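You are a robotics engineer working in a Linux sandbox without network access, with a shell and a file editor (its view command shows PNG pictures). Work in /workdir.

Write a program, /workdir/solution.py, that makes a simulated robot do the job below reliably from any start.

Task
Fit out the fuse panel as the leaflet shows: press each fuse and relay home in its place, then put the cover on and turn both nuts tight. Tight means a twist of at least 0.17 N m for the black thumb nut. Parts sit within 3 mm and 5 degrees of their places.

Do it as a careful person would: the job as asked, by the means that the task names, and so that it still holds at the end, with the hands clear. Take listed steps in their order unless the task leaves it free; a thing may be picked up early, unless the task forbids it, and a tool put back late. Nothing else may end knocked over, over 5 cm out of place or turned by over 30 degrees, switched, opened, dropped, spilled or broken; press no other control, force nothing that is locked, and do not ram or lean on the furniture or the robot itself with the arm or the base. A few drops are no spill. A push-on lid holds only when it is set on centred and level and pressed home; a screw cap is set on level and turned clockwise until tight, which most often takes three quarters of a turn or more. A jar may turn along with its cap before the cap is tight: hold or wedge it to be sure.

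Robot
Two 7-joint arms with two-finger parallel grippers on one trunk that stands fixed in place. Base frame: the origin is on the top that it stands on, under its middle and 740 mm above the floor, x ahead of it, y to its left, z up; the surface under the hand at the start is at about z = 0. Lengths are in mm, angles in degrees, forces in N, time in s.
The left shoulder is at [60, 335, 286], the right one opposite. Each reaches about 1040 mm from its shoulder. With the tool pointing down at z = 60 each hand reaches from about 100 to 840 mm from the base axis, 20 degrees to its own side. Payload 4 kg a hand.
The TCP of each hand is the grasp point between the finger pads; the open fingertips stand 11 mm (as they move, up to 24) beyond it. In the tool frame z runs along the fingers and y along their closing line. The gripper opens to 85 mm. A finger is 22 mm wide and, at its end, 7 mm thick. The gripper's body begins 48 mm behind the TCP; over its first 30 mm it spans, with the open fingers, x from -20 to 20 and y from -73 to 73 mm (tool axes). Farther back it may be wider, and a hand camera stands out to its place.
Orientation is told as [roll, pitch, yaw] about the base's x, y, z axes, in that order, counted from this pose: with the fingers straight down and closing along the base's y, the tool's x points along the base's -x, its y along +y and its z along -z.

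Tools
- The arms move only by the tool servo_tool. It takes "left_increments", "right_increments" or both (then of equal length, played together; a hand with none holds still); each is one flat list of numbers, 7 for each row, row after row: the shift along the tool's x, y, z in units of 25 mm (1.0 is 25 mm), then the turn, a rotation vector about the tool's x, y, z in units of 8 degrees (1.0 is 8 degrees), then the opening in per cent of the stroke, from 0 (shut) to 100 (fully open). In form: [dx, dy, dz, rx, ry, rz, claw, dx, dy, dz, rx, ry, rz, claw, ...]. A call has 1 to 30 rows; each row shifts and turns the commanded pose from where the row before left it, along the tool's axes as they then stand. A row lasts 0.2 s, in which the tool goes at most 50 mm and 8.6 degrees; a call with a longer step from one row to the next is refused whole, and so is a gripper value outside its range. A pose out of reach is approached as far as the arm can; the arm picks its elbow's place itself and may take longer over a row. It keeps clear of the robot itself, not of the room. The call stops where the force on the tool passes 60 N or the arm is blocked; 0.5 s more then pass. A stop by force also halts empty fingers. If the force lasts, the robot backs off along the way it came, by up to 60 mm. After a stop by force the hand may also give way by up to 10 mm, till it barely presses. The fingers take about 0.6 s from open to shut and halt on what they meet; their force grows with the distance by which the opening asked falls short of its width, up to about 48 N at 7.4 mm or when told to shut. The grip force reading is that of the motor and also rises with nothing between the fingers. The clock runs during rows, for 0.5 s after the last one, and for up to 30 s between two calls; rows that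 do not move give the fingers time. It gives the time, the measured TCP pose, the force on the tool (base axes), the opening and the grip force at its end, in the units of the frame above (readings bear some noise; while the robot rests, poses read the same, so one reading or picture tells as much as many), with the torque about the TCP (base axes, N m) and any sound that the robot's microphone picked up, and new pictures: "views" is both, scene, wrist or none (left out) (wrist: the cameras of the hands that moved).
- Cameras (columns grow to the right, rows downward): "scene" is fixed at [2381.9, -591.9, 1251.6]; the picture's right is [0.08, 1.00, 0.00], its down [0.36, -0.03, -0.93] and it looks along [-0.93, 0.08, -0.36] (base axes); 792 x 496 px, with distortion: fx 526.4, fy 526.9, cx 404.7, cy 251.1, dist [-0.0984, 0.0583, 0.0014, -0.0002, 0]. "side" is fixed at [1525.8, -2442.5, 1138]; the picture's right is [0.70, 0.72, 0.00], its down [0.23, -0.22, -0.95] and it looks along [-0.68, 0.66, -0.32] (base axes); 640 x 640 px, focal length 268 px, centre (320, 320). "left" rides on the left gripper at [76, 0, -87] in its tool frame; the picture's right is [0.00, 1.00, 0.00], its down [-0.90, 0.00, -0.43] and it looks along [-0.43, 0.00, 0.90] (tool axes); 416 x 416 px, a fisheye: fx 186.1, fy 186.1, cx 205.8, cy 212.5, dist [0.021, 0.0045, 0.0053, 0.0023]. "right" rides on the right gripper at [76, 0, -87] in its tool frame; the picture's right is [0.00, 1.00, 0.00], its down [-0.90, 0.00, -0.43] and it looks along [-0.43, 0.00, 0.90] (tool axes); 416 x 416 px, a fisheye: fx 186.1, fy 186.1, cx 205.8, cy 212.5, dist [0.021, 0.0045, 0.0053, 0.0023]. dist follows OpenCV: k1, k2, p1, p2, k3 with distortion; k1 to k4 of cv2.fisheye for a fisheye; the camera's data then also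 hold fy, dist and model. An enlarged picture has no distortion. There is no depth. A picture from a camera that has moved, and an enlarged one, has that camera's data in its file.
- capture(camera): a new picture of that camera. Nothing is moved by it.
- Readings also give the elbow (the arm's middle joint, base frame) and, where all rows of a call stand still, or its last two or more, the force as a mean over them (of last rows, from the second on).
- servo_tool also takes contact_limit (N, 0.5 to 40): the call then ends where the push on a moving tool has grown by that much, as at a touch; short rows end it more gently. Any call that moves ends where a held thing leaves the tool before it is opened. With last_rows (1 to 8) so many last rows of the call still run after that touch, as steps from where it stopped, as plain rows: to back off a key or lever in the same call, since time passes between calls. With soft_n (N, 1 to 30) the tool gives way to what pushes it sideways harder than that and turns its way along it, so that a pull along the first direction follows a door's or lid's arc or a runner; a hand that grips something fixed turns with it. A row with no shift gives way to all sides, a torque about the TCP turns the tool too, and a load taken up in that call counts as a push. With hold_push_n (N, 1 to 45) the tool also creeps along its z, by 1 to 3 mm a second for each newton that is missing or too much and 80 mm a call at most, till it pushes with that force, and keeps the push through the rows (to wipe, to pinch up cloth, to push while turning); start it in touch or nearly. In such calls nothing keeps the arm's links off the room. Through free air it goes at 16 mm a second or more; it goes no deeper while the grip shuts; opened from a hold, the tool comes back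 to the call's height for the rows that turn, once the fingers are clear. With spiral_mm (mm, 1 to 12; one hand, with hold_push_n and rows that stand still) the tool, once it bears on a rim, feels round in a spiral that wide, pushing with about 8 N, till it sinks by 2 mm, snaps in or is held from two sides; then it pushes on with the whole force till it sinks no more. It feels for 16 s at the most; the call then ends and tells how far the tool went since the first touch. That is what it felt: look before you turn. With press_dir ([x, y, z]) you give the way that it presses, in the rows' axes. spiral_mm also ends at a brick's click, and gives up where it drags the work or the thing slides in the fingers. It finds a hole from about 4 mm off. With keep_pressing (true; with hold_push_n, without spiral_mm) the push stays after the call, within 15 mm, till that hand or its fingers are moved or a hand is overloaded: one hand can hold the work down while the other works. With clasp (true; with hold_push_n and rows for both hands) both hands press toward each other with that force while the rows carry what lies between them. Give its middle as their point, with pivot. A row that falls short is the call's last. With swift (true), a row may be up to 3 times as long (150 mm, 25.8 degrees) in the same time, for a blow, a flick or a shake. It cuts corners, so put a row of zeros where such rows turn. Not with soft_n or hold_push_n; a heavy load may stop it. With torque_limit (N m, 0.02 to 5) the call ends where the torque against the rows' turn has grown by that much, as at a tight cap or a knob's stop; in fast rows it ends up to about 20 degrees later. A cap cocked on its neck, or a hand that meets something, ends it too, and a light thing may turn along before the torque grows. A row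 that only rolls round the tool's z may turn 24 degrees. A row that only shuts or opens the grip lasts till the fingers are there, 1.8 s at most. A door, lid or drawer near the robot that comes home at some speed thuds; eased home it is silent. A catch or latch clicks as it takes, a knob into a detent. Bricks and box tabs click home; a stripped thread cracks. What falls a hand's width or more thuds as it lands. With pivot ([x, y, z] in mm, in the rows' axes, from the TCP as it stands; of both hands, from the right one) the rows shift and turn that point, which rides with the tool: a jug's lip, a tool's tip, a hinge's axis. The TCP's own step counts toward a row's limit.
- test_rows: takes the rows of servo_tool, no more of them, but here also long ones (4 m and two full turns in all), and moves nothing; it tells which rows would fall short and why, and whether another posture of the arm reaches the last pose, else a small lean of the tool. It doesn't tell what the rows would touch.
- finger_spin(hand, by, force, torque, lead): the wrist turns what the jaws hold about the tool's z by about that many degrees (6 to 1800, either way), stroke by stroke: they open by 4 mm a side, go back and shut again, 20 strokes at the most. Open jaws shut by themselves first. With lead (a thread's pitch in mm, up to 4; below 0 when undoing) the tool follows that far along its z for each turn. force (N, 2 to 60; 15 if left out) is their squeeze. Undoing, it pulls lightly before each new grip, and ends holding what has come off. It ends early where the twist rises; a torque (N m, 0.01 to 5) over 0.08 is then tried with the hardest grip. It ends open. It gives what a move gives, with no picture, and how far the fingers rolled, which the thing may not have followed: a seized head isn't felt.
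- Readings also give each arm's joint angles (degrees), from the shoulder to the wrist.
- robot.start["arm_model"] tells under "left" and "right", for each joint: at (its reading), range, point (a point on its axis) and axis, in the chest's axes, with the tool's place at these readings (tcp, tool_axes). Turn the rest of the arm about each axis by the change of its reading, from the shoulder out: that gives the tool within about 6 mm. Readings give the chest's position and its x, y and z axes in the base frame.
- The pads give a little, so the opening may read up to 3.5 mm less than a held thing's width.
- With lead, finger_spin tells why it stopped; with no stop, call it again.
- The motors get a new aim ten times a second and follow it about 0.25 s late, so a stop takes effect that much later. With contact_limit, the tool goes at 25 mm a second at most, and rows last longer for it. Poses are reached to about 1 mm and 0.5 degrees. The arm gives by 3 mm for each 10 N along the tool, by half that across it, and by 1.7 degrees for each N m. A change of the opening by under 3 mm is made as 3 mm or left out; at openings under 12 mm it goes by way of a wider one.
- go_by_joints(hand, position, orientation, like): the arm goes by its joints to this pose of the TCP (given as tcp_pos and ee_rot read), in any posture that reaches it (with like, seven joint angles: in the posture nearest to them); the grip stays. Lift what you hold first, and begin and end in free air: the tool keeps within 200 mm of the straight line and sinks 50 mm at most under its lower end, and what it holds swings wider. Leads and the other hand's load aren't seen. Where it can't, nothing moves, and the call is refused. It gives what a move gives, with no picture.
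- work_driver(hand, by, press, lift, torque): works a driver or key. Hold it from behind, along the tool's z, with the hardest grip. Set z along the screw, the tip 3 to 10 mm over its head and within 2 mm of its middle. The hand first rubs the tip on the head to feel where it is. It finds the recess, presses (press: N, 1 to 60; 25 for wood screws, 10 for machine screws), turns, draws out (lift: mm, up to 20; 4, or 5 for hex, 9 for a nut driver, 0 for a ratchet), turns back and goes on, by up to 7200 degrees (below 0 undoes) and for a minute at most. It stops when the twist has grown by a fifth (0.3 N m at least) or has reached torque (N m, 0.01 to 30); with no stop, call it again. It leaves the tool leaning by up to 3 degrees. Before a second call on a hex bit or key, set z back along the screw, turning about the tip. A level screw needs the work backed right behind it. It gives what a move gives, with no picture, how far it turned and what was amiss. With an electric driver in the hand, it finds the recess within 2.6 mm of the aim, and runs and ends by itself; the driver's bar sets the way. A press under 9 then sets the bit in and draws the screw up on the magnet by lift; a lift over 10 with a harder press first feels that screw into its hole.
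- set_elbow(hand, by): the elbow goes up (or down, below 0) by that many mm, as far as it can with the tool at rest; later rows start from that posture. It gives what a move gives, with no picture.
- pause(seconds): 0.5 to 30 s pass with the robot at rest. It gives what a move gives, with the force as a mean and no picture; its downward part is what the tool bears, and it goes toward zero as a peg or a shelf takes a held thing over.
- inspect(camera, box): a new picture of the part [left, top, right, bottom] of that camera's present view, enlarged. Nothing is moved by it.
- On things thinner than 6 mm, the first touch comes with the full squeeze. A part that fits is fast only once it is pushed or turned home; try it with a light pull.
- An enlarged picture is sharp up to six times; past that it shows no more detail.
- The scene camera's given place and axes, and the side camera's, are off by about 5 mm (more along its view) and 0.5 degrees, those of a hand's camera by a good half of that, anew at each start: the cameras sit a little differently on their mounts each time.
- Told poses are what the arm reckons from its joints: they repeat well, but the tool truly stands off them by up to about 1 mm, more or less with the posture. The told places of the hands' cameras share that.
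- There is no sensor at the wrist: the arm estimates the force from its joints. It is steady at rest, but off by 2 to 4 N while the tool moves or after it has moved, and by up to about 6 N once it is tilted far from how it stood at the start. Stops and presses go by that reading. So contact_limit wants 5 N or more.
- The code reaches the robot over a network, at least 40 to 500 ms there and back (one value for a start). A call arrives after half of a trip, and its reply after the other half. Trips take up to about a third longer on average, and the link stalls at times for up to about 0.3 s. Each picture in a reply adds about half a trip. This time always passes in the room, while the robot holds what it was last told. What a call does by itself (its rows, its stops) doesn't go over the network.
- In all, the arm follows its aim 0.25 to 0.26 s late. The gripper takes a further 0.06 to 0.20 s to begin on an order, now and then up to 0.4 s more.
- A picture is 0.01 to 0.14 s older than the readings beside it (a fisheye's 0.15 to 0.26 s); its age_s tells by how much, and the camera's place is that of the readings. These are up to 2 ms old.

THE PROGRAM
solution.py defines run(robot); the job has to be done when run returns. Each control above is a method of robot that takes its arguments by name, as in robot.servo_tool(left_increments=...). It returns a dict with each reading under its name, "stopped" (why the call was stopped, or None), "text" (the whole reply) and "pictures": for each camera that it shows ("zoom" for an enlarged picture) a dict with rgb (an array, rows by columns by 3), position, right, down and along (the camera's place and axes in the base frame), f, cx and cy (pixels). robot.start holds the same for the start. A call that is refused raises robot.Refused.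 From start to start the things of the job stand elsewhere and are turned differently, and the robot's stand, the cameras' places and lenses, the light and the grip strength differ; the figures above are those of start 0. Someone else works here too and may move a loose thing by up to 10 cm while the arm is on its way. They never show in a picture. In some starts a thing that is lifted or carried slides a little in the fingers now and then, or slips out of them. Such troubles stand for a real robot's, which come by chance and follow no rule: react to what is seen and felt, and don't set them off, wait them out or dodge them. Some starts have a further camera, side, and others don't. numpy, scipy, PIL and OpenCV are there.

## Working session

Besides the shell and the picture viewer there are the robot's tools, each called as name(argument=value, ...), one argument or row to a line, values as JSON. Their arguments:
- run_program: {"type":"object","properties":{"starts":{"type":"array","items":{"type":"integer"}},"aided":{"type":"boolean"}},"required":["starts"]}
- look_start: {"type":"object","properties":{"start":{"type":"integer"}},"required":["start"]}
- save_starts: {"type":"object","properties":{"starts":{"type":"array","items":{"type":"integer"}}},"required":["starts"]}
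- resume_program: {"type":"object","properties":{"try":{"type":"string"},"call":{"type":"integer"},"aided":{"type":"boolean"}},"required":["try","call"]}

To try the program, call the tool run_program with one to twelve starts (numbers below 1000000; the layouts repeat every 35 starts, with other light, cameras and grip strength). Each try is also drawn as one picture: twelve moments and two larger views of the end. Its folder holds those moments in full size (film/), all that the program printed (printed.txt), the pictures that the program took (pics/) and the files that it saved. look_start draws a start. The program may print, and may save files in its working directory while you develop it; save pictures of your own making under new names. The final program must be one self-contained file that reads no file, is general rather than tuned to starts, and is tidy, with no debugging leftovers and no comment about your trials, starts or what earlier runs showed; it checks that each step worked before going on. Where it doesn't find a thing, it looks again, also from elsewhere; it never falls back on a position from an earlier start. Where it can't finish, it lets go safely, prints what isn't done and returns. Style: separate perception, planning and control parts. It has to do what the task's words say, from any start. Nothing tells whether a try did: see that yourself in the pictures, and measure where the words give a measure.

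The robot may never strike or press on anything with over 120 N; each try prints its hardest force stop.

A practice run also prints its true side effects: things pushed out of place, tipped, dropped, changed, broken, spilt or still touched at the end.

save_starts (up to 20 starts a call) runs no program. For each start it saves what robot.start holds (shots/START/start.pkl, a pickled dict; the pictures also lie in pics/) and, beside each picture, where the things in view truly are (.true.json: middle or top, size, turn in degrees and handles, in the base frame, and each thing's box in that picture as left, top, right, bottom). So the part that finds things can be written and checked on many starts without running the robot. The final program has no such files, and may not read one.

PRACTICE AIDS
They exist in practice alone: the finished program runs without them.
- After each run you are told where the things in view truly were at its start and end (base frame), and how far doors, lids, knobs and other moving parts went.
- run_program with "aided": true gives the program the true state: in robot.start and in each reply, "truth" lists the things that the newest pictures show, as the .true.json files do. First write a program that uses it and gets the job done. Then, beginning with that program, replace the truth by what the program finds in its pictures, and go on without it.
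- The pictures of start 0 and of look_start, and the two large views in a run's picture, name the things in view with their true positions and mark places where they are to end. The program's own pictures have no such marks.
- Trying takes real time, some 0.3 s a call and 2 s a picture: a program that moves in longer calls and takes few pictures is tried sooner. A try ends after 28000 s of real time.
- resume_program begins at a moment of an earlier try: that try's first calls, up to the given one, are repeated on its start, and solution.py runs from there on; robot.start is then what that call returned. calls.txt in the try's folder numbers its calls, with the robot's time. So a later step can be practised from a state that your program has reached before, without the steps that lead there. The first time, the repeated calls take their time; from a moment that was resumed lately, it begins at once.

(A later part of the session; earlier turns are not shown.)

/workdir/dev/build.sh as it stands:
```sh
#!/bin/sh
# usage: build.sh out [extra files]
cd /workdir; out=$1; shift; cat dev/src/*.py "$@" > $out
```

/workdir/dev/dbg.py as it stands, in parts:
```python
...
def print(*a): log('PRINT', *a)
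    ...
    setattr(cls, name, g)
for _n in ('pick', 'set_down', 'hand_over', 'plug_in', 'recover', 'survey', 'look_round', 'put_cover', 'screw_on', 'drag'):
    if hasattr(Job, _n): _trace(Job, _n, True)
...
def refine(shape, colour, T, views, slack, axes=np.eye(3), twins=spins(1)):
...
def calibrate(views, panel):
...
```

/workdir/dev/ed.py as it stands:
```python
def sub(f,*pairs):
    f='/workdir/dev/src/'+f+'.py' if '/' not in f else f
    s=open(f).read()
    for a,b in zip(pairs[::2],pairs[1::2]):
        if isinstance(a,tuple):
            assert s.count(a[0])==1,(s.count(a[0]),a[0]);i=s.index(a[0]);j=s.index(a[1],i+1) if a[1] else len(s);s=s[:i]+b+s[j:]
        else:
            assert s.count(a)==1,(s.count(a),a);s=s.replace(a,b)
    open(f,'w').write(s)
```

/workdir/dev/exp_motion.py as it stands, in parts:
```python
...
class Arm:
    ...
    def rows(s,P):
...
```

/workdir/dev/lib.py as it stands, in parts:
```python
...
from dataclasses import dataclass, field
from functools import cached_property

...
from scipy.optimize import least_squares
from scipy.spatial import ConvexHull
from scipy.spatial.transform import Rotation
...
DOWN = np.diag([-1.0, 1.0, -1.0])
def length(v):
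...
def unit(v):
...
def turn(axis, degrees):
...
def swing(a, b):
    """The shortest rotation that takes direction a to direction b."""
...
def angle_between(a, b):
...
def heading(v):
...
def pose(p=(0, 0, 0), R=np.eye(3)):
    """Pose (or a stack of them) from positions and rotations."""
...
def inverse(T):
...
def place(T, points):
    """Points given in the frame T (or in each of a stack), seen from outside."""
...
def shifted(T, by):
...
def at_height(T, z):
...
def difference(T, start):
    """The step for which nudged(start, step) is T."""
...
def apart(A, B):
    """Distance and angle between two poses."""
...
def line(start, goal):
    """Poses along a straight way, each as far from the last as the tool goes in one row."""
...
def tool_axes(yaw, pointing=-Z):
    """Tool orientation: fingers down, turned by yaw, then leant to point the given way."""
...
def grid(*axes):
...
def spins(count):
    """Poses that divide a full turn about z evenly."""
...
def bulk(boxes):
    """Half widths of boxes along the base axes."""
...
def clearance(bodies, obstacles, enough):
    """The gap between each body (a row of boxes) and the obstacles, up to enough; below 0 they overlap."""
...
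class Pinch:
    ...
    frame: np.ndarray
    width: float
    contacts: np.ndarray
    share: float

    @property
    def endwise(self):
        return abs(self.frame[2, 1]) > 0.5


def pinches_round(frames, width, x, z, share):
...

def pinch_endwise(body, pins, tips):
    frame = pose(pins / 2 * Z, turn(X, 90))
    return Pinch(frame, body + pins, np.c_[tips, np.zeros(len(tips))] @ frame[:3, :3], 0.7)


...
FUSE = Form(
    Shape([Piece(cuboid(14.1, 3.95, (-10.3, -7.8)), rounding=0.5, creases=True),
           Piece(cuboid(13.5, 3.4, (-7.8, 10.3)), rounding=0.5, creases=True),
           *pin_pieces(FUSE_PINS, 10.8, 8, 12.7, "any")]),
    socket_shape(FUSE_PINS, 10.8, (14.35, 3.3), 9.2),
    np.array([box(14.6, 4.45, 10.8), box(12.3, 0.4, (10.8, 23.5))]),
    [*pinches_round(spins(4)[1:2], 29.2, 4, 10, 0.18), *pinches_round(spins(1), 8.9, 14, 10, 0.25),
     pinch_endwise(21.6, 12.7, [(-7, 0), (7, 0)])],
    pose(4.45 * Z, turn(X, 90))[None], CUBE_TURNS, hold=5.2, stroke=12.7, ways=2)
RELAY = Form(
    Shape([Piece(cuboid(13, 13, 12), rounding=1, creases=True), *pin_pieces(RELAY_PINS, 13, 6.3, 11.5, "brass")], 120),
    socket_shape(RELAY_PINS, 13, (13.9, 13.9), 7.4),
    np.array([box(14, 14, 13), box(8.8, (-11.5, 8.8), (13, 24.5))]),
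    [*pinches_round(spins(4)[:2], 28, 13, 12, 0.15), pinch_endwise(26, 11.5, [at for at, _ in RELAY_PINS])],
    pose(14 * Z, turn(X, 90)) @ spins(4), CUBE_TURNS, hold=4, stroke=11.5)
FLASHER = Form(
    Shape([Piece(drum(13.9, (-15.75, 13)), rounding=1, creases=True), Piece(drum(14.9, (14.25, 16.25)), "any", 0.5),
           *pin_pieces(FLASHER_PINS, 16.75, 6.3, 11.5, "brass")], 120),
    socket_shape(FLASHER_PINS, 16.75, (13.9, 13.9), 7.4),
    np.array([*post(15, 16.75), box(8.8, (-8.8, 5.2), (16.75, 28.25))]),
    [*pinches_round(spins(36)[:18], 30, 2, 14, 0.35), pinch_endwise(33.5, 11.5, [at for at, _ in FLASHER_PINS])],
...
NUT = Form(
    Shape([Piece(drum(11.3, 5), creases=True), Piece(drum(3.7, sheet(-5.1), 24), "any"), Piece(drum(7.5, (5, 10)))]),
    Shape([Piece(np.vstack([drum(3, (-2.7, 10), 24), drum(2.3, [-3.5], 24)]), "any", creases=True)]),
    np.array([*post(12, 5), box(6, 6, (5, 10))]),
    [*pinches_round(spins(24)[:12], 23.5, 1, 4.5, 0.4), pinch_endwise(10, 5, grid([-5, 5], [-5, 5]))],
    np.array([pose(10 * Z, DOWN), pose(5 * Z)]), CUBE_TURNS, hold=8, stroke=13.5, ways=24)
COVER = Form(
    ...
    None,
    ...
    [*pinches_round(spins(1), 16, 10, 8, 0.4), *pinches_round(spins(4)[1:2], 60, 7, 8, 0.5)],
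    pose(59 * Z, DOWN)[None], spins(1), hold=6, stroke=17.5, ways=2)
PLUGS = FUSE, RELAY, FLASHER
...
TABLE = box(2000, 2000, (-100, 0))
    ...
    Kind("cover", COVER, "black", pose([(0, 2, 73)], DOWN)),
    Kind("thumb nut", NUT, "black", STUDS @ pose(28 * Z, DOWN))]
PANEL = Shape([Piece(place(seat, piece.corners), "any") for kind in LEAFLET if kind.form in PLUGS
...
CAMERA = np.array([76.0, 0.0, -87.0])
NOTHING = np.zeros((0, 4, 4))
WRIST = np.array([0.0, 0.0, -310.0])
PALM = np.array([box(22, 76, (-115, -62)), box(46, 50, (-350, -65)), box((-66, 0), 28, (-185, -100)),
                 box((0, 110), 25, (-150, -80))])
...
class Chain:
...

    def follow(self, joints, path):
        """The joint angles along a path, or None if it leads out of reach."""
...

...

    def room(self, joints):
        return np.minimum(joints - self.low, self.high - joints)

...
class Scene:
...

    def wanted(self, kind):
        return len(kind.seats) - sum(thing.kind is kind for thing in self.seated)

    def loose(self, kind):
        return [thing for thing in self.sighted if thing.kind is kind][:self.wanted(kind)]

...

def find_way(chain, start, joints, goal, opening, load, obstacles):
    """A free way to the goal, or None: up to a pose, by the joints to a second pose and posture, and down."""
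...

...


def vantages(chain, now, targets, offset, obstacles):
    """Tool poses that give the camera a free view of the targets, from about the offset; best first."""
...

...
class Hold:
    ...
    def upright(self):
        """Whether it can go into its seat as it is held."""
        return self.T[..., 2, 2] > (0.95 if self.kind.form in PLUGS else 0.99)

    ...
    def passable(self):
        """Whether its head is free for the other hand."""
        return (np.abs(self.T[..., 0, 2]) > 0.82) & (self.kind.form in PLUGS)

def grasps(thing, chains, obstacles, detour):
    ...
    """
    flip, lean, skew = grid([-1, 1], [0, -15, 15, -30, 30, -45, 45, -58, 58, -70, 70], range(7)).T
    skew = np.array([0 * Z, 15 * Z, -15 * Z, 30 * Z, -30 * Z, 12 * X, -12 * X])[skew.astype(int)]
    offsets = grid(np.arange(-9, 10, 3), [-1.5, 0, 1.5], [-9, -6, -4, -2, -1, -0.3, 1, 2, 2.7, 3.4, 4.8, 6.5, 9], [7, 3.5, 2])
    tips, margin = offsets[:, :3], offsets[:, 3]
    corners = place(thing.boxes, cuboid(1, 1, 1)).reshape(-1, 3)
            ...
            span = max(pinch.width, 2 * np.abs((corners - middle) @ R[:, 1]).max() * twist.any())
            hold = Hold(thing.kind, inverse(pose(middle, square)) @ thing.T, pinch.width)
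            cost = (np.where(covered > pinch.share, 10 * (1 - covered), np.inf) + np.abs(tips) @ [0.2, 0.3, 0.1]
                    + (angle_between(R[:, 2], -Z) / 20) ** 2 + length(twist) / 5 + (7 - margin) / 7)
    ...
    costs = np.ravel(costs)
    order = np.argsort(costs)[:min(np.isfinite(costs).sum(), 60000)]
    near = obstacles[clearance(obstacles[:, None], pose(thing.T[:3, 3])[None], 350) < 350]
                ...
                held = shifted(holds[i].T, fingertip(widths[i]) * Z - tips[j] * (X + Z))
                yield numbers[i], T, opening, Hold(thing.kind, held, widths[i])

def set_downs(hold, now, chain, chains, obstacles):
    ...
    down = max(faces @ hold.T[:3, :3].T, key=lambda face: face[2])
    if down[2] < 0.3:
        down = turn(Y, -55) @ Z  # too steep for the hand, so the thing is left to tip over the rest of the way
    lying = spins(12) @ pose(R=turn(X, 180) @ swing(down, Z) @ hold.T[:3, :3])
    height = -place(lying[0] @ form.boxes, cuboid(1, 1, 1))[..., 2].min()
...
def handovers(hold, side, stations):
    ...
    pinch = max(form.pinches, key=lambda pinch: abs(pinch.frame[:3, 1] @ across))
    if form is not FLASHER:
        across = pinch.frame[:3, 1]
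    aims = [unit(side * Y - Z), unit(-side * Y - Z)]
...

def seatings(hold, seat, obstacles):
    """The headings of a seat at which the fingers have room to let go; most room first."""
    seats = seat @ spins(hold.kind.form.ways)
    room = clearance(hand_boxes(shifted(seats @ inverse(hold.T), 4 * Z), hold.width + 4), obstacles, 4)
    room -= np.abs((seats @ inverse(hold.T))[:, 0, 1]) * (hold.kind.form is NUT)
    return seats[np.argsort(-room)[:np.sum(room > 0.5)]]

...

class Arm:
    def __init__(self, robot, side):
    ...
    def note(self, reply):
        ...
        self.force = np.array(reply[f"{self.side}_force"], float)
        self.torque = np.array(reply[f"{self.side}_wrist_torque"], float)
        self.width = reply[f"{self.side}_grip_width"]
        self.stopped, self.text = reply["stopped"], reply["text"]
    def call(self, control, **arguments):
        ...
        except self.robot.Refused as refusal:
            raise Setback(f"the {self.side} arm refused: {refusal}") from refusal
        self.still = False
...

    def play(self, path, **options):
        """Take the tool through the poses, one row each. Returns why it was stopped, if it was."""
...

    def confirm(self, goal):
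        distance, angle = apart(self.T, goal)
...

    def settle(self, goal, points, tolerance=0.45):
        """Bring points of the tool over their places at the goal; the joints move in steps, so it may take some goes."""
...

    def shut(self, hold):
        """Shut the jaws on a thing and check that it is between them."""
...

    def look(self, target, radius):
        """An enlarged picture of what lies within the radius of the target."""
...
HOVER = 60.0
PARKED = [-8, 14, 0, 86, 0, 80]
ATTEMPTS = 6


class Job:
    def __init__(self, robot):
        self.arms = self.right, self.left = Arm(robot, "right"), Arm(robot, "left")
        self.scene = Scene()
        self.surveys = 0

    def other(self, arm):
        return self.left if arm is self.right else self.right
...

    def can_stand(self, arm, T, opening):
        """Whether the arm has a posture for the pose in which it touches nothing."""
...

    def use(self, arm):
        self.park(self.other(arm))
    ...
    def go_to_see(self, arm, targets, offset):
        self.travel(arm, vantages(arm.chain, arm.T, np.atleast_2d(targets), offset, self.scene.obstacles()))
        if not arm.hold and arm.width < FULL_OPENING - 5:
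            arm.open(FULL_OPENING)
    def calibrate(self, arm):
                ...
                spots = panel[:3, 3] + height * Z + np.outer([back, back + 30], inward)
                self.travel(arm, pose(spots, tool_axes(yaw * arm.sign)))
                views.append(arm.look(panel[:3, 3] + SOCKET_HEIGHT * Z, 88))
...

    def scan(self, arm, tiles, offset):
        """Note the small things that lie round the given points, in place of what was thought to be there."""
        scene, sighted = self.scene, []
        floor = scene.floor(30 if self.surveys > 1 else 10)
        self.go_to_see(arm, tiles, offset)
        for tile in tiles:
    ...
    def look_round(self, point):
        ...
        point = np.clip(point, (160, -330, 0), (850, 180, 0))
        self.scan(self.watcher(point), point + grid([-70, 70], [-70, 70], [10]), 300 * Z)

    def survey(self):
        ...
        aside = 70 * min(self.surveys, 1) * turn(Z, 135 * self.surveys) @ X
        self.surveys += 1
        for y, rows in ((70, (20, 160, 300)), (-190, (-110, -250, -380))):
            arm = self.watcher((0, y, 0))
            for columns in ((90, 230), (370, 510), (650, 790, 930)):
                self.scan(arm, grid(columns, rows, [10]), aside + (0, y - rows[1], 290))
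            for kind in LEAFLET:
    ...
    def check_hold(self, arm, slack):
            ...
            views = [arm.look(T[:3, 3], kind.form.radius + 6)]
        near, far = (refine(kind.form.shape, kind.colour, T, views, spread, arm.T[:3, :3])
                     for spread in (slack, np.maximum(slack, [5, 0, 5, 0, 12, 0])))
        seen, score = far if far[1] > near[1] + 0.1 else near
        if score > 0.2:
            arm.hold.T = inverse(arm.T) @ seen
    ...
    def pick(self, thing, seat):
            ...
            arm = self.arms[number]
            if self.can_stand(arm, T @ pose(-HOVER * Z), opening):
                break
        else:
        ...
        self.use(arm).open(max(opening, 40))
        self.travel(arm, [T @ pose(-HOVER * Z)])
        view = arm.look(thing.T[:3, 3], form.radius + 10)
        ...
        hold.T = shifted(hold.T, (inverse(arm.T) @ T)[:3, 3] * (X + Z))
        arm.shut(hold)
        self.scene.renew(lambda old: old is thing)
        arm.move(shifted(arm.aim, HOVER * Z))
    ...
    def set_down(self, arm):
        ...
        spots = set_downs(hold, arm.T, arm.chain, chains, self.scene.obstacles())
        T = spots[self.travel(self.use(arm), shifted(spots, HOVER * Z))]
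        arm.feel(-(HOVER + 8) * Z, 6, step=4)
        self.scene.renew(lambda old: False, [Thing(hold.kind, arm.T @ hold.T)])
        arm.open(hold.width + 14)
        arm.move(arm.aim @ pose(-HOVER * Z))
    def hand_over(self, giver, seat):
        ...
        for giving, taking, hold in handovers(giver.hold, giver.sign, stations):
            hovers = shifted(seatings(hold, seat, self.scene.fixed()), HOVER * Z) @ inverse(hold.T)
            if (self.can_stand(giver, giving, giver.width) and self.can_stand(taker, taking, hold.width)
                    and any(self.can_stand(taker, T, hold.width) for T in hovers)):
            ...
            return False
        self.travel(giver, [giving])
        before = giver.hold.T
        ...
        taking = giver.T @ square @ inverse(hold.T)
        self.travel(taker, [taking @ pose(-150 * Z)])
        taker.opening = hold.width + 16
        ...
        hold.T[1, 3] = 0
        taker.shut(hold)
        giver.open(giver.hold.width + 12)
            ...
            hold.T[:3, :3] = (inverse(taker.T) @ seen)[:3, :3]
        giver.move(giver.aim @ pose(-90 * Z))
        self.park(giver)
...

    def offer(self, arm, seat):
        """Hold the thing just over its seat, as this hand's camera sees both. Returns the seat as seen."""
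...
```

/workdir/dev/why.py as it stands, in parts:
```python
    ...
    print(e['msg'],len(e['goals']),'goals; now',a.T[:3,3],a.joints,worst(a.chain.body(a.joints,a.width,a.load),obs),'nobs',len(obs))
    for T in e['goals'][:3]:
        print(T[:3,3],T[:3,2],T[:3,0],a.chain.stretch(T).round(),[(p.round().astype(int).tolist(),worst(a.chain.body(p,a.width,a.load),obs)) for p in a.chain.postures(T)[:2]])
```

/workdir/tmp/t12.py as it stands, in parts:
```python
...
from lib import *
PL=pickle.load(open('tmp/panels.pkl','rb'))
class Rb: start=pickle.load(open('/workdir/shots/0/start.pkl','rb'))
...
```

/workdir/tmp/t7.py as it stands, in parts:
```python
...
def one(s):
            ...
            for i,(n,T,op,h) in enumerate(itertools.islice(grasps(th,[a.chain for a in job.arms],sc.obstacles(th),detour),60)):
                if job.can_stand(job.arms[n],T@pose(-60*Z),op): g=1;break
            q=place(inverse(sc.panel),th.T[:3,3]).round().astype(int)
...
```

```bash
cd /workdir && python - <<'E'
import sys;sys.path.insert(0,'dev')
from ed import sub
sub('a_head','from functools import cached_property','from functools import cache, cached_property',
'from scipy.spatial import ConvexHull','from scipy.sparse.csgraph import dijkstra\nfrom scipy.spatial import ConvexHull')
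sub('b_models','''
    @property
    def endwise(self):
        return abs(self.frame[2, 1]) > 0.5
''','',
'def pinch_endwise(body, pins, tips):','def pinch_endwise(body, pins, tips, share=0.7):',
'frame[:3, :3], 0.7)','frame[:3, :3], share)',
'[(-7, 0), (7, 0)])]','[(-7, 0), (7, 0)], 0.52)]',
'CUBE_TURNS, hold=8, stroke=13.5','CUBE_TURNS, hold=1.5, stroke=13',
'STUDS @ pose(28 * Z, DOWN)','STUDS @ pose(28.5 * Z, DOWN)')
sub('d_plan','NOTHING = np','MARGIN = 10.0  # the gap that a travelling arm keeps\nNOTHING = np',
('    def follow(self','    def room(self'),'''    def can_follow(self, joints, path):
        """Whether the tool can go on from a posture through the poses."""
        for goal in path:
            joints = self.solve(joints, goal)
            if joints is None or self.room(joints).min() < 4:
                return False
        return True

    def facing(self, T):
        """The level direction from the shoulder to the wrist, and the first joint's angle for it."""
        outward = unit((place(T, WRIST) - self.shoulder) * (X + Y))
        return outward, self.axes[0, 2] * heading(outward)

    def postures(self, path):
        """Joint angles in which to begin a path; first those with the elbow up and room to move."""
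        outward, swivel = self.facing(path[0])
        seed = np.array([swivel, 30, 0, 80, 0, 70, 0])
        tool, _, axes = self.forward(seed)
        seed[6] = difference(path[0], tool)[3:] @ axes[6]
        found = []
        for offset in (0, 70, 140, 210, -70, -140):
            joints = self.solve(seed, path[0], np.sign(self.shoulder[1]) * np.cross(Z, outward), offset)
            if joints is not None:
                joints = (joints + 180) % 360 - 180
                if self.can_follow(joints, path):
                    found.append((np.sum(1 / self.room(joints)) + abs(offset - 10) / 9000, joints))
        return [joints for _, joints in sorted(found, key=lambda option: option[0])]

    def retreats(self, joints):
        """Postures near the given one in which the hand is farther from the table."""
        T = self.forward(joints)[0]
        raised = [self.solve(joints, goal) for goal in (T @ pose(-90 * Z), shifted(T, 50 * Z), shifted(T, 140 * Z))]
        tucked = [np.r_[swivel, TUCKED, joints[6]] for swivel in (self.facing(T)[1], 40 * np.sign(self.shoulder[1]))]
        return [posture for posture in raised + tucked if posture is not None and self.room(posture).min() > 2]

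''',
'PALM = np','TUCKED = [14, 0, 86, 0, 80]  # joints 2 to 6 with the hand high and pointing down\nPALM = np',
('def find_way(','def vantages('),'''def find_way(chain, joints, goal, opening, load, obstacles):
    """Postures that lead to the goal posture without touching anything and well above the table; none if it fails."""
    def gaps(track):
        return clearance(np.array([chain.body(posture, opening, load) for posture in track]), obstacles, MARGIN)

    @cache
    def free(a, b):
        count = int(np.abs(nodes[b] - nodes[a]) @ [0.4, 0.4, 0.15, 0.3, 0.15, 0.15, 0.06]) + 2
        easing = 3 * np.arange(count) - 1
        needed = np.minimum(ends.get(a, np.inf) + easing, ends.get(b, np.inf) + easing[::-1])
        return np.all(gaps(np.linspace(nodes[a], nodes[b], count)) >= np.minimum(needed, MARGIN))

    obstacles = np.vstack([obstacles, shifted(TABLE, 30 * Z)[None]])
    nodes = np.array([joints, goal, *chain.retreats(joints), *chain.retreats(goal)])
    ends = dict(enumerate(gaps(nodes[:2])))
    costs = 20 + np.abs(nodes[:, None] - nodes).max(-1)
    while (previous := dijkstra(costs, indices=0, return_predecessors=True)[1])[1] >= 0:
        way = [1]
        while way[0]:
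            way.insert(0, previous[way[0]])
        blocked = next((leg for leg in zip(way, way[1:]) if not free(*leg)), None)
        if not blocked:
            return list(nodes[way[1:]])
        costs[blocked] = np.inf
    return []


''',
'''    width: float

    @property
    def boxes''','''    width: float
    square: bool = True  # whether the pads lie flat on it

    @property
    def boxes''',
'return self.T[..., 2, 2] > (0.95 if self.kind.form in PLUGS else 0.99)','return self.square and self.T[2, 2] > (0.95 if self.kind.form in PLUGS else 0.99)',
'''"""Whether its head is free for the other hand."""
        return (np.abs(self.T[..., 0, 2]) > 0.82) & (self.kind.form in PLUGS)''','''"""Whether the other hand can reach its head, with one finger between those that hold it."""
        return self.square and abs(self.T[0, 2]) > 0.82 and self.width > 23 and self.kind.form is not COVER''',
'''range(7)).T
    skew = np.array([0 * Z, 15 * Z, -15 * Z, 30 * Z, -30 * Z, 12 * X, -12 * X])[skew.astype(int)]
    offsets = grid(np.arange(-9, 10, 3), [-1.5, 0, 1.5], [-9, -6, -4, -2, -1, -0.3, 1, 2, 2.7, 3.4, 4.8, 6.5, 9], [7, 3.5, 2])
''','''range(9)).T
    skew = np.vstack([np.outer([0, 15, -15, 30, -30, 42, -42], Z), 12 * X, -12 * X])[skew.astype(int)]
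    depths = [-9, -6, -4, -2, -1, -0.3, 1, 1.7, 2.4, 3.2, 4.8, 6.5, 9]
    offsets = grid(np.arange(-9, 10, 3), [-1.5, 0, 1.5], depths, [7, 3.5, 2])
''',
'''pinch.width)
            cost =''','''pinch.width, abs(twist[2]) < 20)
            cost =''',
'np.isfinite(costs).sum(), 60000)','np.isfinite(costs).sum(), 150000)',
'Hold(thing.kind, held, widths[i])','Hold(thing.kind, held, widths[i], holds[i].square)',
'''    if down[2] < 0.3:
        down = turn(Y, -55) @ Z  # too steep for the hand, so the thing is left to tip over the rest of the way
''','''    if form is FUSE and hold.width < 15:
        down = turn(X, 28) @ Z  # where the hand cannot lay it flat, it is left to tip over the rest of the way
    elif down[2] < 0.3:
        down = turn(Y, -55) @ Z
''',
'    if form is not FLASHER:\n        across','    if form in (FUSE, RELAY):\n        across',
)
sub('e_arm',('    def confirm(self','    def settle(self'),'''    def confirm(self, goal, tolerance):
        distance, angle = apart(self.T, goal)
        if self.stopped or distance > tolerance or angle > tolerance / 2:
            self.aim = self.T
            raise Setback(f"the {self.side} arm fell short by {distance:.0f} mm and {angle:.0f} degrees")

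    def move(self, goal):
        """Go straight to a pose through free air."""
        self.play(line(self.aim, goal))
        self.confirm(goal, 6)

    def swing_to(self, goal, posture):
        """Go to a pose by the joints. Where that is refused, rows take the tool a part of the same way first."""
        told = inverse(self.base) @ goal
        angles = Rotation.from_matrix(told[:3, :3] @ DOWN).as_euler("xyz", degrees=True)
        for share in (0.25, 0.35, 0.5, 1):
            try:
                self.call(self.robot.go_by_joints, hand=self.side, position=told[:3, 3].tolist(),
                          orientation=angles.tolist(), like=posture.tolist())
                self.confirm(goal, 12)
                self.aim = goal
                return
            except Refusal:
                change = share * (posture - self.joints)
                track = np.linspace(self.joints, self.joints + change, int(np.abs(change).sum() / 3) + 2)[1:]
                self.play([self.chain.forward(joints)[0] for joints in track])
        self.move(goal)

''',
'''class Arm:''','''class Refusal(Setback):
    """The robot refused a call, and nothing moved."""


class Arm:''',
'raise Setback(f"the {self.side} arm refused','raise Refusal(f"the {self.side} arm refused',
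'''        self.torque = np.array(reply[f"{self.side}_wrist_torque"], float)
''','',
('    def shut(self','    def look(self'),'''    def shut(self, hold, widest):
        """Shut the jaws on a thing and check that it is between them."""
        self.open(0)
        if not hold.width - 3.5 < self.width < widest:
            raise Setback(f"the {self.side} jaws shut to {self.width:.1f} mm on the {hold.kind.name}")
        hold.square &= self.width < hold.width + 1.5
        self.hold = hold

''')
sub('f_job','PARKED = [-8, 14, 0, 86, 0, 80]\n','',
('    def can_stand(self','    def use(self'),'''    def postures(self, arm, path, opening, load=NOTHING, besides=NOTHING):
        """Postures that touch nothing, from which the arm can take the tool along the path."""
        obstacles = np.vstack([self.scene.obstacles(), besides])
        return [posture for posture in arm.chain.postures(path)
                if clearance(arm.chain.body(posture, opening, load)[None], obstacles, MARGIN)[0] >= MARGIN]

    def travel(self, arm, paths):
        """Go to the beginning of the first of the paths to which there is a free way. Returns its number."""
        other, opening = self.other(arm), max(arm.opening, arm.width)
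        besides = other.chain.body(other.joints, other.width, other.load)
        obstacles = np.vstack([self.scene.obstacles(), besides])
        for number, path in enumerate(paths[:60]):
            for posture in self.postures(arm, path, opening, arm.load, besides)[:2]:
                if way := find_way(arm.chain, arm.joints, posture, opening, arm.load, obstacles):
                    for via in way[:-1]:
                        arm.swing_to(arm.chain.forward(via)[0], via)
                    arm.swing_to(path[0], posture)
                    return number
        raise Setback(f"no free way for the {arm.side} arm")

    def park(self, arm):
        """Take the arm out of the other's way."""
        homes = [arm.chain.forward(np.r_[-8, TUCKED, roll])[0] for roll in (np.clip(arm.joints[6], -120, 120), 0, 90)]
        if apart(arm.T, homes[0])[0] > 20:
            self.travel(arm, [[home] for home in homes])

''',
'self.scene.obstacles()))\n        if not arm.hold','self.scene.obstacles())[:, None])\n        if not arm.hold',
'pose(spots, tool_axes(yaw * arm.sign)))','pose(spots, tool_axes(yaw * arm.sign))[:, None])',
'def scan(self, arm, tiles, offset):','def scan(self, arm, tiles, offset, floor):',
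'''        floor = scene.floor(30 if self.surveys > 1 else 10)
''','',
'[10]), 300 * Z)','[10]), 300 * Z, self.scene.floor(30))',
'''        self.surveys += 1
''','''        floor = scene.floor(30 if self.surveys else 10)
        self.surveys += 1
''',
'aside + (0, y - rows[1], 290))','aside + (0, y - rows[1], 290), floor)',
('        near, far = (refine','        if score > 0.2:'),'''        seen, score = refine(kind.form.shape, kind.colour, T, views, slack, arm.T[:3, :3])
        if arm.hold.passable or kind.form is COVER:  # seen from its head, a part could seem to have tilted
            slid, slid_score = refine(kind.form.shape, kind.colour, T, views, np.maximum(slack, [5, 0, 5, 0, 12, 0]),
                                      arm.T[:3, :3])
            if slid_score > score + 0.1:
                seen, score = slid, slid_score
''',
'''            if self.can_stand(arm, T @ pose(-HOVER * Z), opening):
''','''            path = [T @ pose(-HOVER * Z), T, shifted(T, HOVER * Z)]
            if self.postures(arm, path, max(opening, 40)):
''',
'self.travel(arm, [T @ pose(-HOVER * Z)])','self.travel(arm, [path])',
'        arm.shut(hold)\n','        arm.shut(hold, opening - 1)\n',
'''        T = spots[self.travel(self.use(arm), shifted(spots, HOVER * Z))]
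''','''        self.travel(self.use(arm), np.stack([shifted(spots, HOVER * Z), spots, spots @ pose(-HOVER * Z)], 1))
''',
'arm.open(hold.width + 14)','arm.open(arm.width + (6 if hold.width < 15 else 14))',
('            hovers = shifted(seatings(hold, seat, self.scene.fixed()), HOVER * Z) @ inverse(hold.T)\n','                break'),
'''            giver_path, taker_path = [giving, giving @ pose(-100 * Z)], [taking @ pose(-120 * Z), taking]
            if (self.postures(giver, giver_path, giver.width) and self.postures(taker, taker_path, hold.width)
                    and any(self.postures(taker, path, hold.width) for path in self.descents(hold, seat))):
''',
'self.travel(giver, [giving])','self.travel(giver, [giver_path])',
'self.travel(taker, [taking @ pose(-150 * Z)])','self.travel(taker, [[taking @ pose(-120 * Z), taking]])',
'taker.shut(hold)','taker.shut(hold, hold.width + 1.5)',
'giver.move(giver.aim @ pose(-90 * Z))','giver.move(giver.aim @ pose(-55 * Z))',
('    def offer(self',None),'''    def descents(self, hold, seat):
        """The tool's paths from above the seat into it; best first."""
        tools = seatings(hold, seat, self.scene.fixed()) @ inverse(hold.T)
        twists = [tools @ pose(R=turn(Z, angle)) for angle in (-STROKE / 2, STROKE / 2) if hold.kind.form is NUT]
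        return np.stack([shifted(tools, HOVER * Z), tools, *twists], 1)

    def offer(self, arm, seat):
        """Hold the thing just over its seat, as this hand's camera sees both. Returns the seat as seen."""
        hold, form = arm.hold, arm.hold.kind.form
        paths = self.descents(hold, seat)
        seat = paths[self.travel(arm, paths), 1] @ hold.T
        if form.socket:
            view = arm.look(place(seat, form.socket.corners).mean(0), 30)
            seen, score = refine(form.socket, None, seat, [view], [1.5, 1.5, 0.05, 0.05, 0.05, 0.1])
            if score > SURE:
                seat = shifted(seat, (seen - seat)[:3, 3])
        self.check_hold(arm, [1.5, 0.3, 1.5, 0.5, 1, 0.5])
        arm.settle(shifted(seat, (form.stroke + 4) * Z) @ inverse(hold.T), place(hold.boxes[-1], [X + Z, Z - X]))
        return seat

    def plug_in(self, arm, seat):
        """Press the held fuse or relay home, which is where it snaps in."""
        kind, stroke = arm.hold.kind, arm.hold.kind.form.stroke
        for _ in range(2):
            seat = self.offer(arm, seat)
            arm.feel(-(stroke + 12) * Z, 10)
            if arm.proud(seat) > stroke - 2.5:
                arm.feel_round(4, 12)
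            for step in (2.5, 5):
                if "snap" not in arm.text and arm.proud(seat) < stroke - 1:
                    arm.feel(-45 * Z, 40, step)
            snapped = "snap" in arm.text
            if snapped or arm.proud(seat) < 2.5:
                arm.open(arm.hold.width + 5)
                arm.move(shifted(arm.T, HOVER * Z))
                return None if snapped else self.press_home(arm, kind, seat)
            arm.feel(HOVER * Z, 40, 5)
        raise Setback(f"the {kind.name} did not go home")

    def press_home(self, arm, kind, seat):
        """Press on the head of a part in its seat with the shut fingers, and feel how high it stands."""
        on_head = seat @ pose(-(bulk(kind.form.boxes[0])[2] + fingertip(0)) * Z)
        arm.open(0)
        self.travel(arm, [[shifted(T, HOVER * Z), T] for T in on_head @ spins(2)])
        arm.settle(shifted(arm.aim, (12 - HOVER) * Z), fingertip(0) * Z)
        arm.feel(-45 * Z, 40, 4)
        home = "snap" in arm.text or abs((arm.T - on_head)[2, 3]) < 1.8
        arm.move(shifted(arm.T, HOVER * Z))
        if not home:
            raise Setback(f"the {kind.name} is not home")

    def put_cover(self, arm, seat):
        """Lower the cover with its ears over the studs."""
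        for _ in range(3):
            seat = self.offer(arm, seat)
            arm.feel(-(COVER.stroke + 14) * Z, 8)
            if arm.proud(seat) > 2.5:
                arm.feel_round(3, 12)
                arm.feel(-(COVER.stroke + 12) * Z, 12)
            if arm.proud(seat) < 2.5:
                arm.open(arm.hold.width + 20)
                return arm.move(shifted(arm.T, HOVER * Z))
            arm.feel(HOVER * Z, 40, 5)
        raise Setback("the cover did not go over the studs")

    def screw_on(self, arm, seat):
        """Slip the held nut over the tip of its stud, run it down and tighten it."""
        for _ in range(3):
            seat = self.offer(arm, seat)
            arm.feel(-(NUT.stroke + 6) * Z, 6)
            if arm.proud(seat) > THREAD + 3:
                arm.feel_round(3, 8)
            if abs(arm.proud(seat) - THREAD) < 3:
                return self.tighten(arm, pose(seat[:3, 3], swing(arm.T[:3, 2], -Z) @ arm.T[:3, :3]))
            arm.feel(HOVER * Z, 40, 5)
        raise Setback("the thumb nut did not go over its stud")

    def tighten(self, arm, seat):
        """Turn the nut on the stud in strokes so short that the fingers clear the cover, until it is tight."""
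        def measure(height):
            view = arm.look(seat[:3, 3], 26)
            seen, score = refine(NUT.shape, "black", shifted(seat, height * Z), [view], [0.2, 0.2, 2, 0.5, 0.5, 0.1])
            return (seen - seat)[2, 3] if score > 0.2 else height

        grip = seat @ pose((NUT.hold - fingertip(arm.width)) * Z, turn(Z, -STROKE / 2))
        height, firm = THREAD, 0
        arm.open(arm.width + 8)
        for stroke in range(int(2 * THREAD / PITCH * 360 / STROKE)):
            arm.settle(shifted(grip, height * Z), fingertip(0) * Z, tolerance=0.8)
            if stroke % 8 == 7 or firm:
                height = measure(height)
            if firm == 2:
                break
            reply = arm.call(arm.robot.finger_spin, hand=arm.side, by=STROKE, torque=TORQUE, lead=PITCH)
            arm.aim = arm.T
            firm = firm + 1 if "rose to the torque" in arm.text else 0
            height = max(height - PITCH * STROKE / 360, 0)
        arm.move(shifted(arm.aim, HOVER * Z))
        if firm < 2 or height > 2.5:
            raise Setback("the thumb nut did not come tight")

    # ---- The whole job

    def recover(self):
        """Get both hands free and clear after a setback, and see what has changed under them."""
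        trouble = [arm.T[:3, 3] for arm in self.arms if arm.T[2, 3] < 250]
        for arm in sorted(self.arms, key=lambda arm: bool(arm.hold)):
            arm.aim = arm.T
            if arm.hold:
                self.set_down(arm)
            elif arm.T[2, 3] < 170:
                arm.open(arm.width + 6)
                arm.feel(-HOVER * arm.T[:3, 2], 30, 5)
        if trouble:
            self.look_round(trouble[-1])

    def persist(self, step):
        """Try a step again after each setback, but not for ever. Returns whether it worked."""
        for _ in range(ATTEMPTS):
            try:
                if self.upset:
                    self.recover()
                self.upset = False
                step()
                return True
            except Setback as setback:
                self.upset = True
                print(f"Setback: {setback}.")
        return False

    def fit(self, kind, seat):
        """Put a thing of the kind in its seat."""
        put = {COVER: self.put_cover, NUT: self.screw_on}.get(kind.form, self.plug_in)
        passed_over = []
        if self.persist(lambda: put(self.fetch(kind, seat, passed_over), seat)):
            self.scene.seated.append(Thing(kind, seat))

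    def prepare(self):
        for arm in self.arms:
            arm.move(at_height(arm.T, 345))
        for arm in self.arms:
            self.calibrate(arm)
        self.find_leaflet()
        self.survey()

    def work(self):
        for kind in LEAFLET:
            for seat in self.scene.vacant(kind):
                self.fit(kind, seat)


def run(robot):
    job = Job(robot)
    job.prepare()
    job.work()
''',
'ATTEMPTS = 6\n','''ATTEMPTS = 6
THREAD = 6.0  # how far a nut goes down from meeting the thread to being tight
PITCH = 1.0
STROKE = 56.0
TORQUE = 0.25  # N m
''',
'        self.surveys = 0\n','        self.surveys = 0\n        self.upset = False  # whether the last step ended in a setback\n',
'reply = arm.call(arm.robot.finger_spin','arm.call(arm.robot.finger_spin')
sub('e_arm','    def play(self','''    def proud(self, seat):
        """How far the held thing is above its seat."""
        return (self.T @ self.hold.T - seat)[2, 3]

    def play(self''')
sub('d_plan',('    def wanted(self','    def loose(self'),'''    def vacant(self, kind):
        return [seat for seat in self.panel @ kind.seats if not any(np.allclose(seat, thing.T) for thing in self.seated)]

    def wanted(self, kind):
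        return len(kind.seats) - sum(thing.kind is kind for thing in self.seated)

''',
'''    room -= np.abs((seats @ inverse(hold.T))[:, 0, 1]) * (hold.kind.form is NUT)
    return seats[np.argsort(-room)[:np.sum(room > 0.5)]]''','''    return seats[np.argsort(-room)[:np.sum(room > 0.5)]]''',
'spins(1), hold=6, stroke=17.5, ways=2' and 'def seatings(hold, seat, obstacles):','def seatings(hold, seat, obstacles):')
sub('b_models','stroke=13, ways=24)','stroke=13)','STUDS @ pose(28.5 * Z, DOWN)','STUDS @ spins(2) @ pose(28.5 * Z, DOWN)')
sub('d_plan','''    seats = seat @ spins(hold.kind.form.ways)
''','''    seats = seat @ spins(hold.kind.form.ways)
    if hold.kind.form is NUT:  # any heading fits, so it is the hand that takes the seat's
        seats = seat @ spins(2) @ pose(R=swing(hold.T[:3, 2], Z) @ hold.T[:3, :3])
''')
sub('/workdir/tmp/t7.py',"job.can_stand(job.arms[n],T@pose(-60*Z),op)","job.postures(job.arms[n],[T@pose(-60*Z),T,shifted(T,60*Z)],max(op,40))")
sub('/workdir/dev/dbg.py',"'screw_on', 'drag'","'screw_on', 'drag', 'press_home', 'tighten'")
sub('/workdir/dev/why.py',"for T in e['goals'][:3]:\n","for P in e['goals'][:3]:\n        T=P[0]\n","a.chain.postures(T)","a.chain.postures(P)")
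E
dev/build.sh dev/lib.py; rm tmp/none/*; OMP_NUM_THREADS=1 timeout 570 python tmp/t7.py
```

```text
0: 
1: det green w34; det orange w34; NONE blue fuse[-431   54    4]; 5s; NONE cover[414  46  59]
2: det green w34
3: det orange w34; det orange w34; NONE blue fuse[112 -21   9]; 7s
4: NONE yellow fuse[-263   35    4]; 8s; NONE green fuse[-104   36    8]; 8s
5: det orange w34
6: 
7: det yellow w34; det green w34; det orange w34; det blue w34
8: det orange w34
9: det green w34
10: det brown w38; NONE yellow fuse[-28  91   5]; 9s; det red w34; NONE blue fuse[-147   79    4]; 8s
11: det green w34; NONE thumb nut[104  11  14]; 13s
12: det yellow w34
13: det orange w34
14: det brown w38
15: det green w34; det green w34; det red w34
16: det blue w34
17: NONE yellow fuse[-425  -13    4]; 8s; det green w34
18: det black w38; det silver w45; 6s; det yellow w34; det green w34; NONE orange fuse[-45 -87   4]; 8s; NONE orange fuse[-4 91  4]; 8s
19: det green w34
20: det green w34; det green w34
21: NONE orange fuse[43 94  5]; 10s; NONE blue fuse[140  58   4]; 6s
22: det green w34
23: det yellow w34; NONE yellow fuse[-97 -12   8]; 9s
24: det brown w38; det yellow w34; det yellow w34
25: NONE yellow fuse[-435    6    4]; 9s; NONE green fuse[-425   96    4]; 7s; det blue w34
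26: det orange w34
27: det silver w45; det green w34; det orange w34
28: det blue w29
29: det green w34
30: 
31: NONE yellow fuse[-102  -29    9]; 8s; det yellow w29; 7s; det yellow w29; 7s; det green w34
32: det red w29; 7s
33: 
34: NONE blue fuse[-109  -19    8]; 8s
```

```bash
cd /workdir && cat > tmp/t13.py <<'E'
import sys,pickle,time,glob;sys.path.insert(0,'/workdir/dev')
from why import *
job=Job(Rb)
for f in sorted(glob.glob('tmp/none/*.pkl'),key=lambda f:int(f.split('/')[-1].split('_')[0])):
    s,k,T,obs=pickle.load(open(f,'rb'));th=Thing(LEAFLET[k],T)
    if th.kind.form is not FUSE: continue
    o=[]
    for p in FUSE.pinches[::2]:
        F=T@p.frame;y=F[:3,1];z=unit(y[2]*y-Z);R=np.c_[np.cross(y,z),y,z]
        G=pose(F[:3,3],R)@pose((1.7-fingertip(p.width))*Z)
        o.append(worst(hand_boxes(G[None],p.width+4)[0],obs))
    print(f[9:-4],T[:3,3],o)
E
OMP_NUM_THREADS=1 python tmp/t13.py; ls shots/25/pics shots/17/pics;  python - <<'E'
import sys;sys.path.insert(0,'/workdir/dev')
import u,inspect
print(inspect.getsource(u)[:2500])
E
```

```text
1_3 [ 96.1 -36.3   4.4] ['gap -26 box13 obs5[-14.   0.  52.]', 'gap -34 box3 obs6[-109.    0.  542.]']
3_3 [691.9 -60.3   8.5] ['gap -3 box5 obs49[580. -37.  12.]', 'gap -6 box9 obs57[694. -37.   7.]']
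4_3 [425.6 -57.    8.2] ['gap -11 box10 obs35[530. -91.  12.]', 'gap -6 box4 obs37[416. -91.   7.]']
4_1 [267.3 -57.6   4.2] ['gap -9 box9 obs46[279. -22.   8.]', 'gap 1 box4 obs0[  0.   0. -50.]']
10_2 [501.6   1.1   4.8] ['gap -13 box5 obs31[529. -88.  12.]', 'gap -1 box4 obs30[529. -88.   2.]']
10_5 [382.6 -11.3   4.4] ['gap -9 box4 obs60[278. -20.   8.]', 'gap -0 box4 obs61[278. -20.   2.]']
17_1 [ 82.5 -54.5   4.3] ['gap -20 box8 obs5[-14.   0.  52.]', 'gap -15 box1 obs5[-14.   0.  52.]']
18_6 [ 539.1 -128.2    4.5] ['gap -13 box5 obs41[584. -39.  12.]', 'gap -1 box4 obs40[584. -39.   2.]']
18_8 [580.5  49.7   4.2] ['gap -14 box10 obs43[584. -39.  12.]', 'gap -6 box12 obs19[606.  11.  37.]']
21_3 [727.7  16.7   4. ] ['gap -1 box9 obs46[588. -40.   2.]', 'gap -0 box4 obs46[588. -40.   2.]']
21_1 [630.9  52.1   4.6] ['gap -11 box5 obs43[588. -40.  12.]', 'gap -0 box9 obs42[588. -40.   2.]']
23_2 [485.3 -49.9   8.5] ['gap -16 box9 obs33[583. -35.  12.]', 'gap -17 box4 obs33[583. -35.  12.]']
25_1 [ 71.8 -37.3   4.4] ['gap -23 box8 obs4[ 0.  0. 45.]', 'gap -31 box13 obs5[-14.   0.  52.]']
25_3 [81.5 52.6  4.3] ['gap -34 box13 obs5[-14.   0.  52.]', 'gap -22 box3 obs6[-109.    0.  542.]']
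31_1 [481.8 -67.3   8.5] ['gap -6 box9 obs29[583. -37.  12.]', 'gap -11 box10 obs29[583. -37.  12.]']
34_1 [469.9 -58.    8.4] ['gap -6 box10 obs47[579. -37.  12.]', 'gap -7 box9 obs50[465. -37.   7.]']
shots/17/pics:
000_left.json
000_left.png
000_left.true.json
000_right.json
000_right.png
000_right.true.json
000_scene.json
000_scene.png
000_scene.true.json
000_side.json
000_side.png
000_side.true.json

shots/25/pics:
000_left.json
000_left.png
000_left.true.json
000_right.json
000_right.png
000_right.true.json
000_scene.json
000_scene.png
000_scene.true.json
000_side.json
000_side.png
000_side.true.json
import json,glob,cv2,numpy as np,os,sys,pickle
sys.path.insert(0,'/workdir/dev')
from sheet import sheet
def load(f):
    p=json.load(open(f[:-4]+'.json'));p={k:(np.array(v,float) if isinstance(v,list) else v) for k,v in p.items()}
    p['rgb']=cv2.imread(f)[:,:,::-1].copy();p['file']=f;return p
def zooms(d): return [load(f) for f in sorted(glob.glob(d+'/pics/*_zoom.png'),key=lambda f:int(os.path.basename(f).split('_')[0]))]
def proj(p,X):
    q=(np.array(X,float)-p['position'])@np.array([p['right'],p['down'],p['along']]).T
    return q[...,:2]/q[...,2:]*p['f']+[p['cx'],p['cy']]
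def ortho(ps,x0,x1,y0,y1,s=1.5,z=5):
    X,Y=np.meshgrid(np.arange(x0,x1,1/s),np.arange(y1,y0,-1/s));P=np.dstack([X,Y,X*0+z])
    o=np.zeros(X.shape+(3,),np.uint8);best=np.full(X.shape,1e9)
    for p in ps:
        uv=proj(p,P).astype(np.float32);ok=(uv>1).all(-1)&(uv<414).all(-1)
        d=np.hypot(X-p['position'][0],Y-p['position'][1])+2e5/p['f'];ok&=d<best
        im=cv2.remap(p['rgb'][:,:,::-1],uv,None,cv2.INTER_LINEAR);o[ok]=im[ok];best[ok]=d[ok]
    return o
def survey_dir(s): return sorted(glob.glob(f'/workdir/runs/00[5-8]_start{s}'))[-1]
def truth(s):
    T={}
    for f in glob.glob(f'/workdir/shots/{s%35}/pics/*.true.json'):
        for t in json.load(open(f))['things']: T[(t['name'],tuple(t['centre']))]=t
    return list(T.values())
from scipy.spatial.transform import Rotation as Rot
def cR(p): return np.array([p['right'],p['down'],p['along']])
def cal(p,v):
    q=dict(p);R=Rot.from_rotvec(v[3:6]).as_matrix()@cR(p);q['right'],q['down'],q['along']=R;q['position']=p['position']+cR(p).T@v[:3];return q
def p9(n,panel=True):
    p=cal(pickle.load(open(f'/workdir/runs/009_start0/{n}.pkl','rb')),np.load('/workdir/tmp/cal9.npy'))
    if panel:
        R=Rot.from_euler('z',-0.2,degrees=True).as_matrix()
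        p['position']=(p['position']-[579.85,-40.04,0])@R
        for k in ('right','down','along'): p[k]=p[k]@R
    return p
def ray(p,uv): return np.r_[(np.array(uv)-[p['cx'],p['cy']])/p['f'],1]@cR(p)
def atz(p,uv,z,ax=2): r=ray(p,uv);return p['position']+r*(z-p['position'][ax])/r[ax]
def boxe(x0,x1,y0,y1,z0,z1):
    V=np.array([[x,y,z] for x in(x0,x1) for y in (y0,y1) for z in (z0,z1)],float)
    return [(V[a],V[a|b]) for a in range(8) for b in (1,2,4) if not a&b]
def circ(x,y,z,r):
    a=np.linspace(0,2*np.pi,25);P=np.c_[x+r*np.cos(a),y+r*np.sin(a),a*0+z];return list(zip(P[:-1],P[1:]))
def over(p,E,s=1.5,col=(255,0,255)):
    im=cv2.resize(p['rgb'][:,:,::-1],None,fx=s,fy=s,inte
```

```bash
cd /workdir && cat > tmp/t14.py <<'E'
import sys,pickle,time,glob;sys.path.insert(0,'/workdir/dev')
from why import *
import u
job=Job(Rb);PL=pickle.load(open('tmp/panels.pkl','rb'))
for s in range(35):
    c=[t for t in u.truth(s) if 'cover' in t['name']][0]
    th=Thing(LEAFLET[-2],pose((*c['centre'][:2],59),tool_axes(c['yaw'])),1);job.scene=sc=Scene(*PL[s],[th])
    G=list(itertools.islice(grasps(th,[a.chain for a in job.arms],sc.obstacles(th),lambda n,h:0),12))
    ok=[(n,round(angle_between(T[:3,2],-Z)),int(h.width),h.square,round(job.arms[n].chain.stretch(T))) for n,T,op,h in G if job.postures(job.arms[n],[T@pose(-60*Z),T,shifted(T,60*Z)],max(op,40))]
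    if len(ok)<6 or not ok[0][3]: print(s,c['centre'][:2],c['yaw'],len(G),len(ok),str(ok[:2]).replace('np.',''))
    if not ok:
        for n,T,op,h in G[:4]:
            a=job.arms[n];print('  ',n,T[:3,3],T[:3,2],T[:3,0],h.width,a.chain.stretch(T),[p for p in a.chain.postures([T@pose(-60*Z)])[:1]],len(a.chain.postures([T])))
print(length(job.right.chain.points[3]-job.right.chain.points[1]),length(job.right.chain.points[5]-job.right.chain.points[3]))
E
OMP_NUM_THREADS=1 python tmp/t14.py
```

```text
1 [941.0, -44.0] 155.0 3 0 []
   1 [926.3 -37.1  72.7] [ 0.8 -0.4 -0.5] [ 0.5 -0.2  0.8] 16 682.4029864586141 [array([ 22.5,  65. ,   1.3,  63.5,  26.1,  -7.2, -25.3])] 3
   1 [926.3 -37.1  72.7] [ 0.8 -0.4 -0.5] [-0.5  0.2 -0.8] 16 682.4029864586141 [array([  12.2,   67.4,  -22.4,   62.8,  -46.5,  -10.5, -114.4])] 3
   1 [924.  -36.1  69. ] [ 0.9 -0.4 -0.3] [ 0.3 -0.1  0.9] 16 659.1524159485796 [array([ 22.3,  68.7,   1.3,  72. ,   6.6, -30.9,  -5.7])] 5
4 [937.0, -24.0] 14.0 5 5 [(0, 45, 16, True_, 703), (0, 45, 16, True_, 703)]
6 [916.0, 174.0] 76.0 6 4 [(1, 30, 60, True_, 713), (1, 30, 60, True_, 713)]
12 [930.0, -132.0] 83.0 6 5 [(0, 45, 60, True_, 685), (0, 45, 60, True_, 685)]
16 [957.0, -55.0] 136.0 4 4 [(0, 58, 60, True_, 718), (0, 58, 60, True_, 718)]
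18 [947.0, 18.0] -23.0 5 5 [(1, 45, 16, True_, 712), (1, 45, 16, True_, 712)]
20 [971.0, -31.0] 57.0 3 2 [(1, 58, 60, True_, 720), (1, 58, 60, True_, 720)]
22 [924.0, 46.0] -65.0 5 5 [(0, 45, 60, True_, 717), (0, 45, 60, True_, 717)]
24 [949.0, -6.0] 29.0 5 5 [(0, 45, 16, True_, 723), (0, 45, 16, True_, 723)]
29 [920.0, 132.0] 58.0 2 2 [(1, 45, 60, True_, 671), (1, 45, 60, True_, 671)]
32 [912.0, 20.0] 150.0 6 5 [(1, 45, 16, True_, 683), (1, 45, 16, True_, 683)]
33 [942.0, 21.0] 124.0 3 3 [(0, 58, 60, True_, 692), (0, 58, 60, True_, 692)]
34 [961.0, 73.0] -167.0 4 4 [(1, 58, 16, True_, 710), (1, 58, 16, True_, 710)]
420.887205792716 314.49275031389834
```

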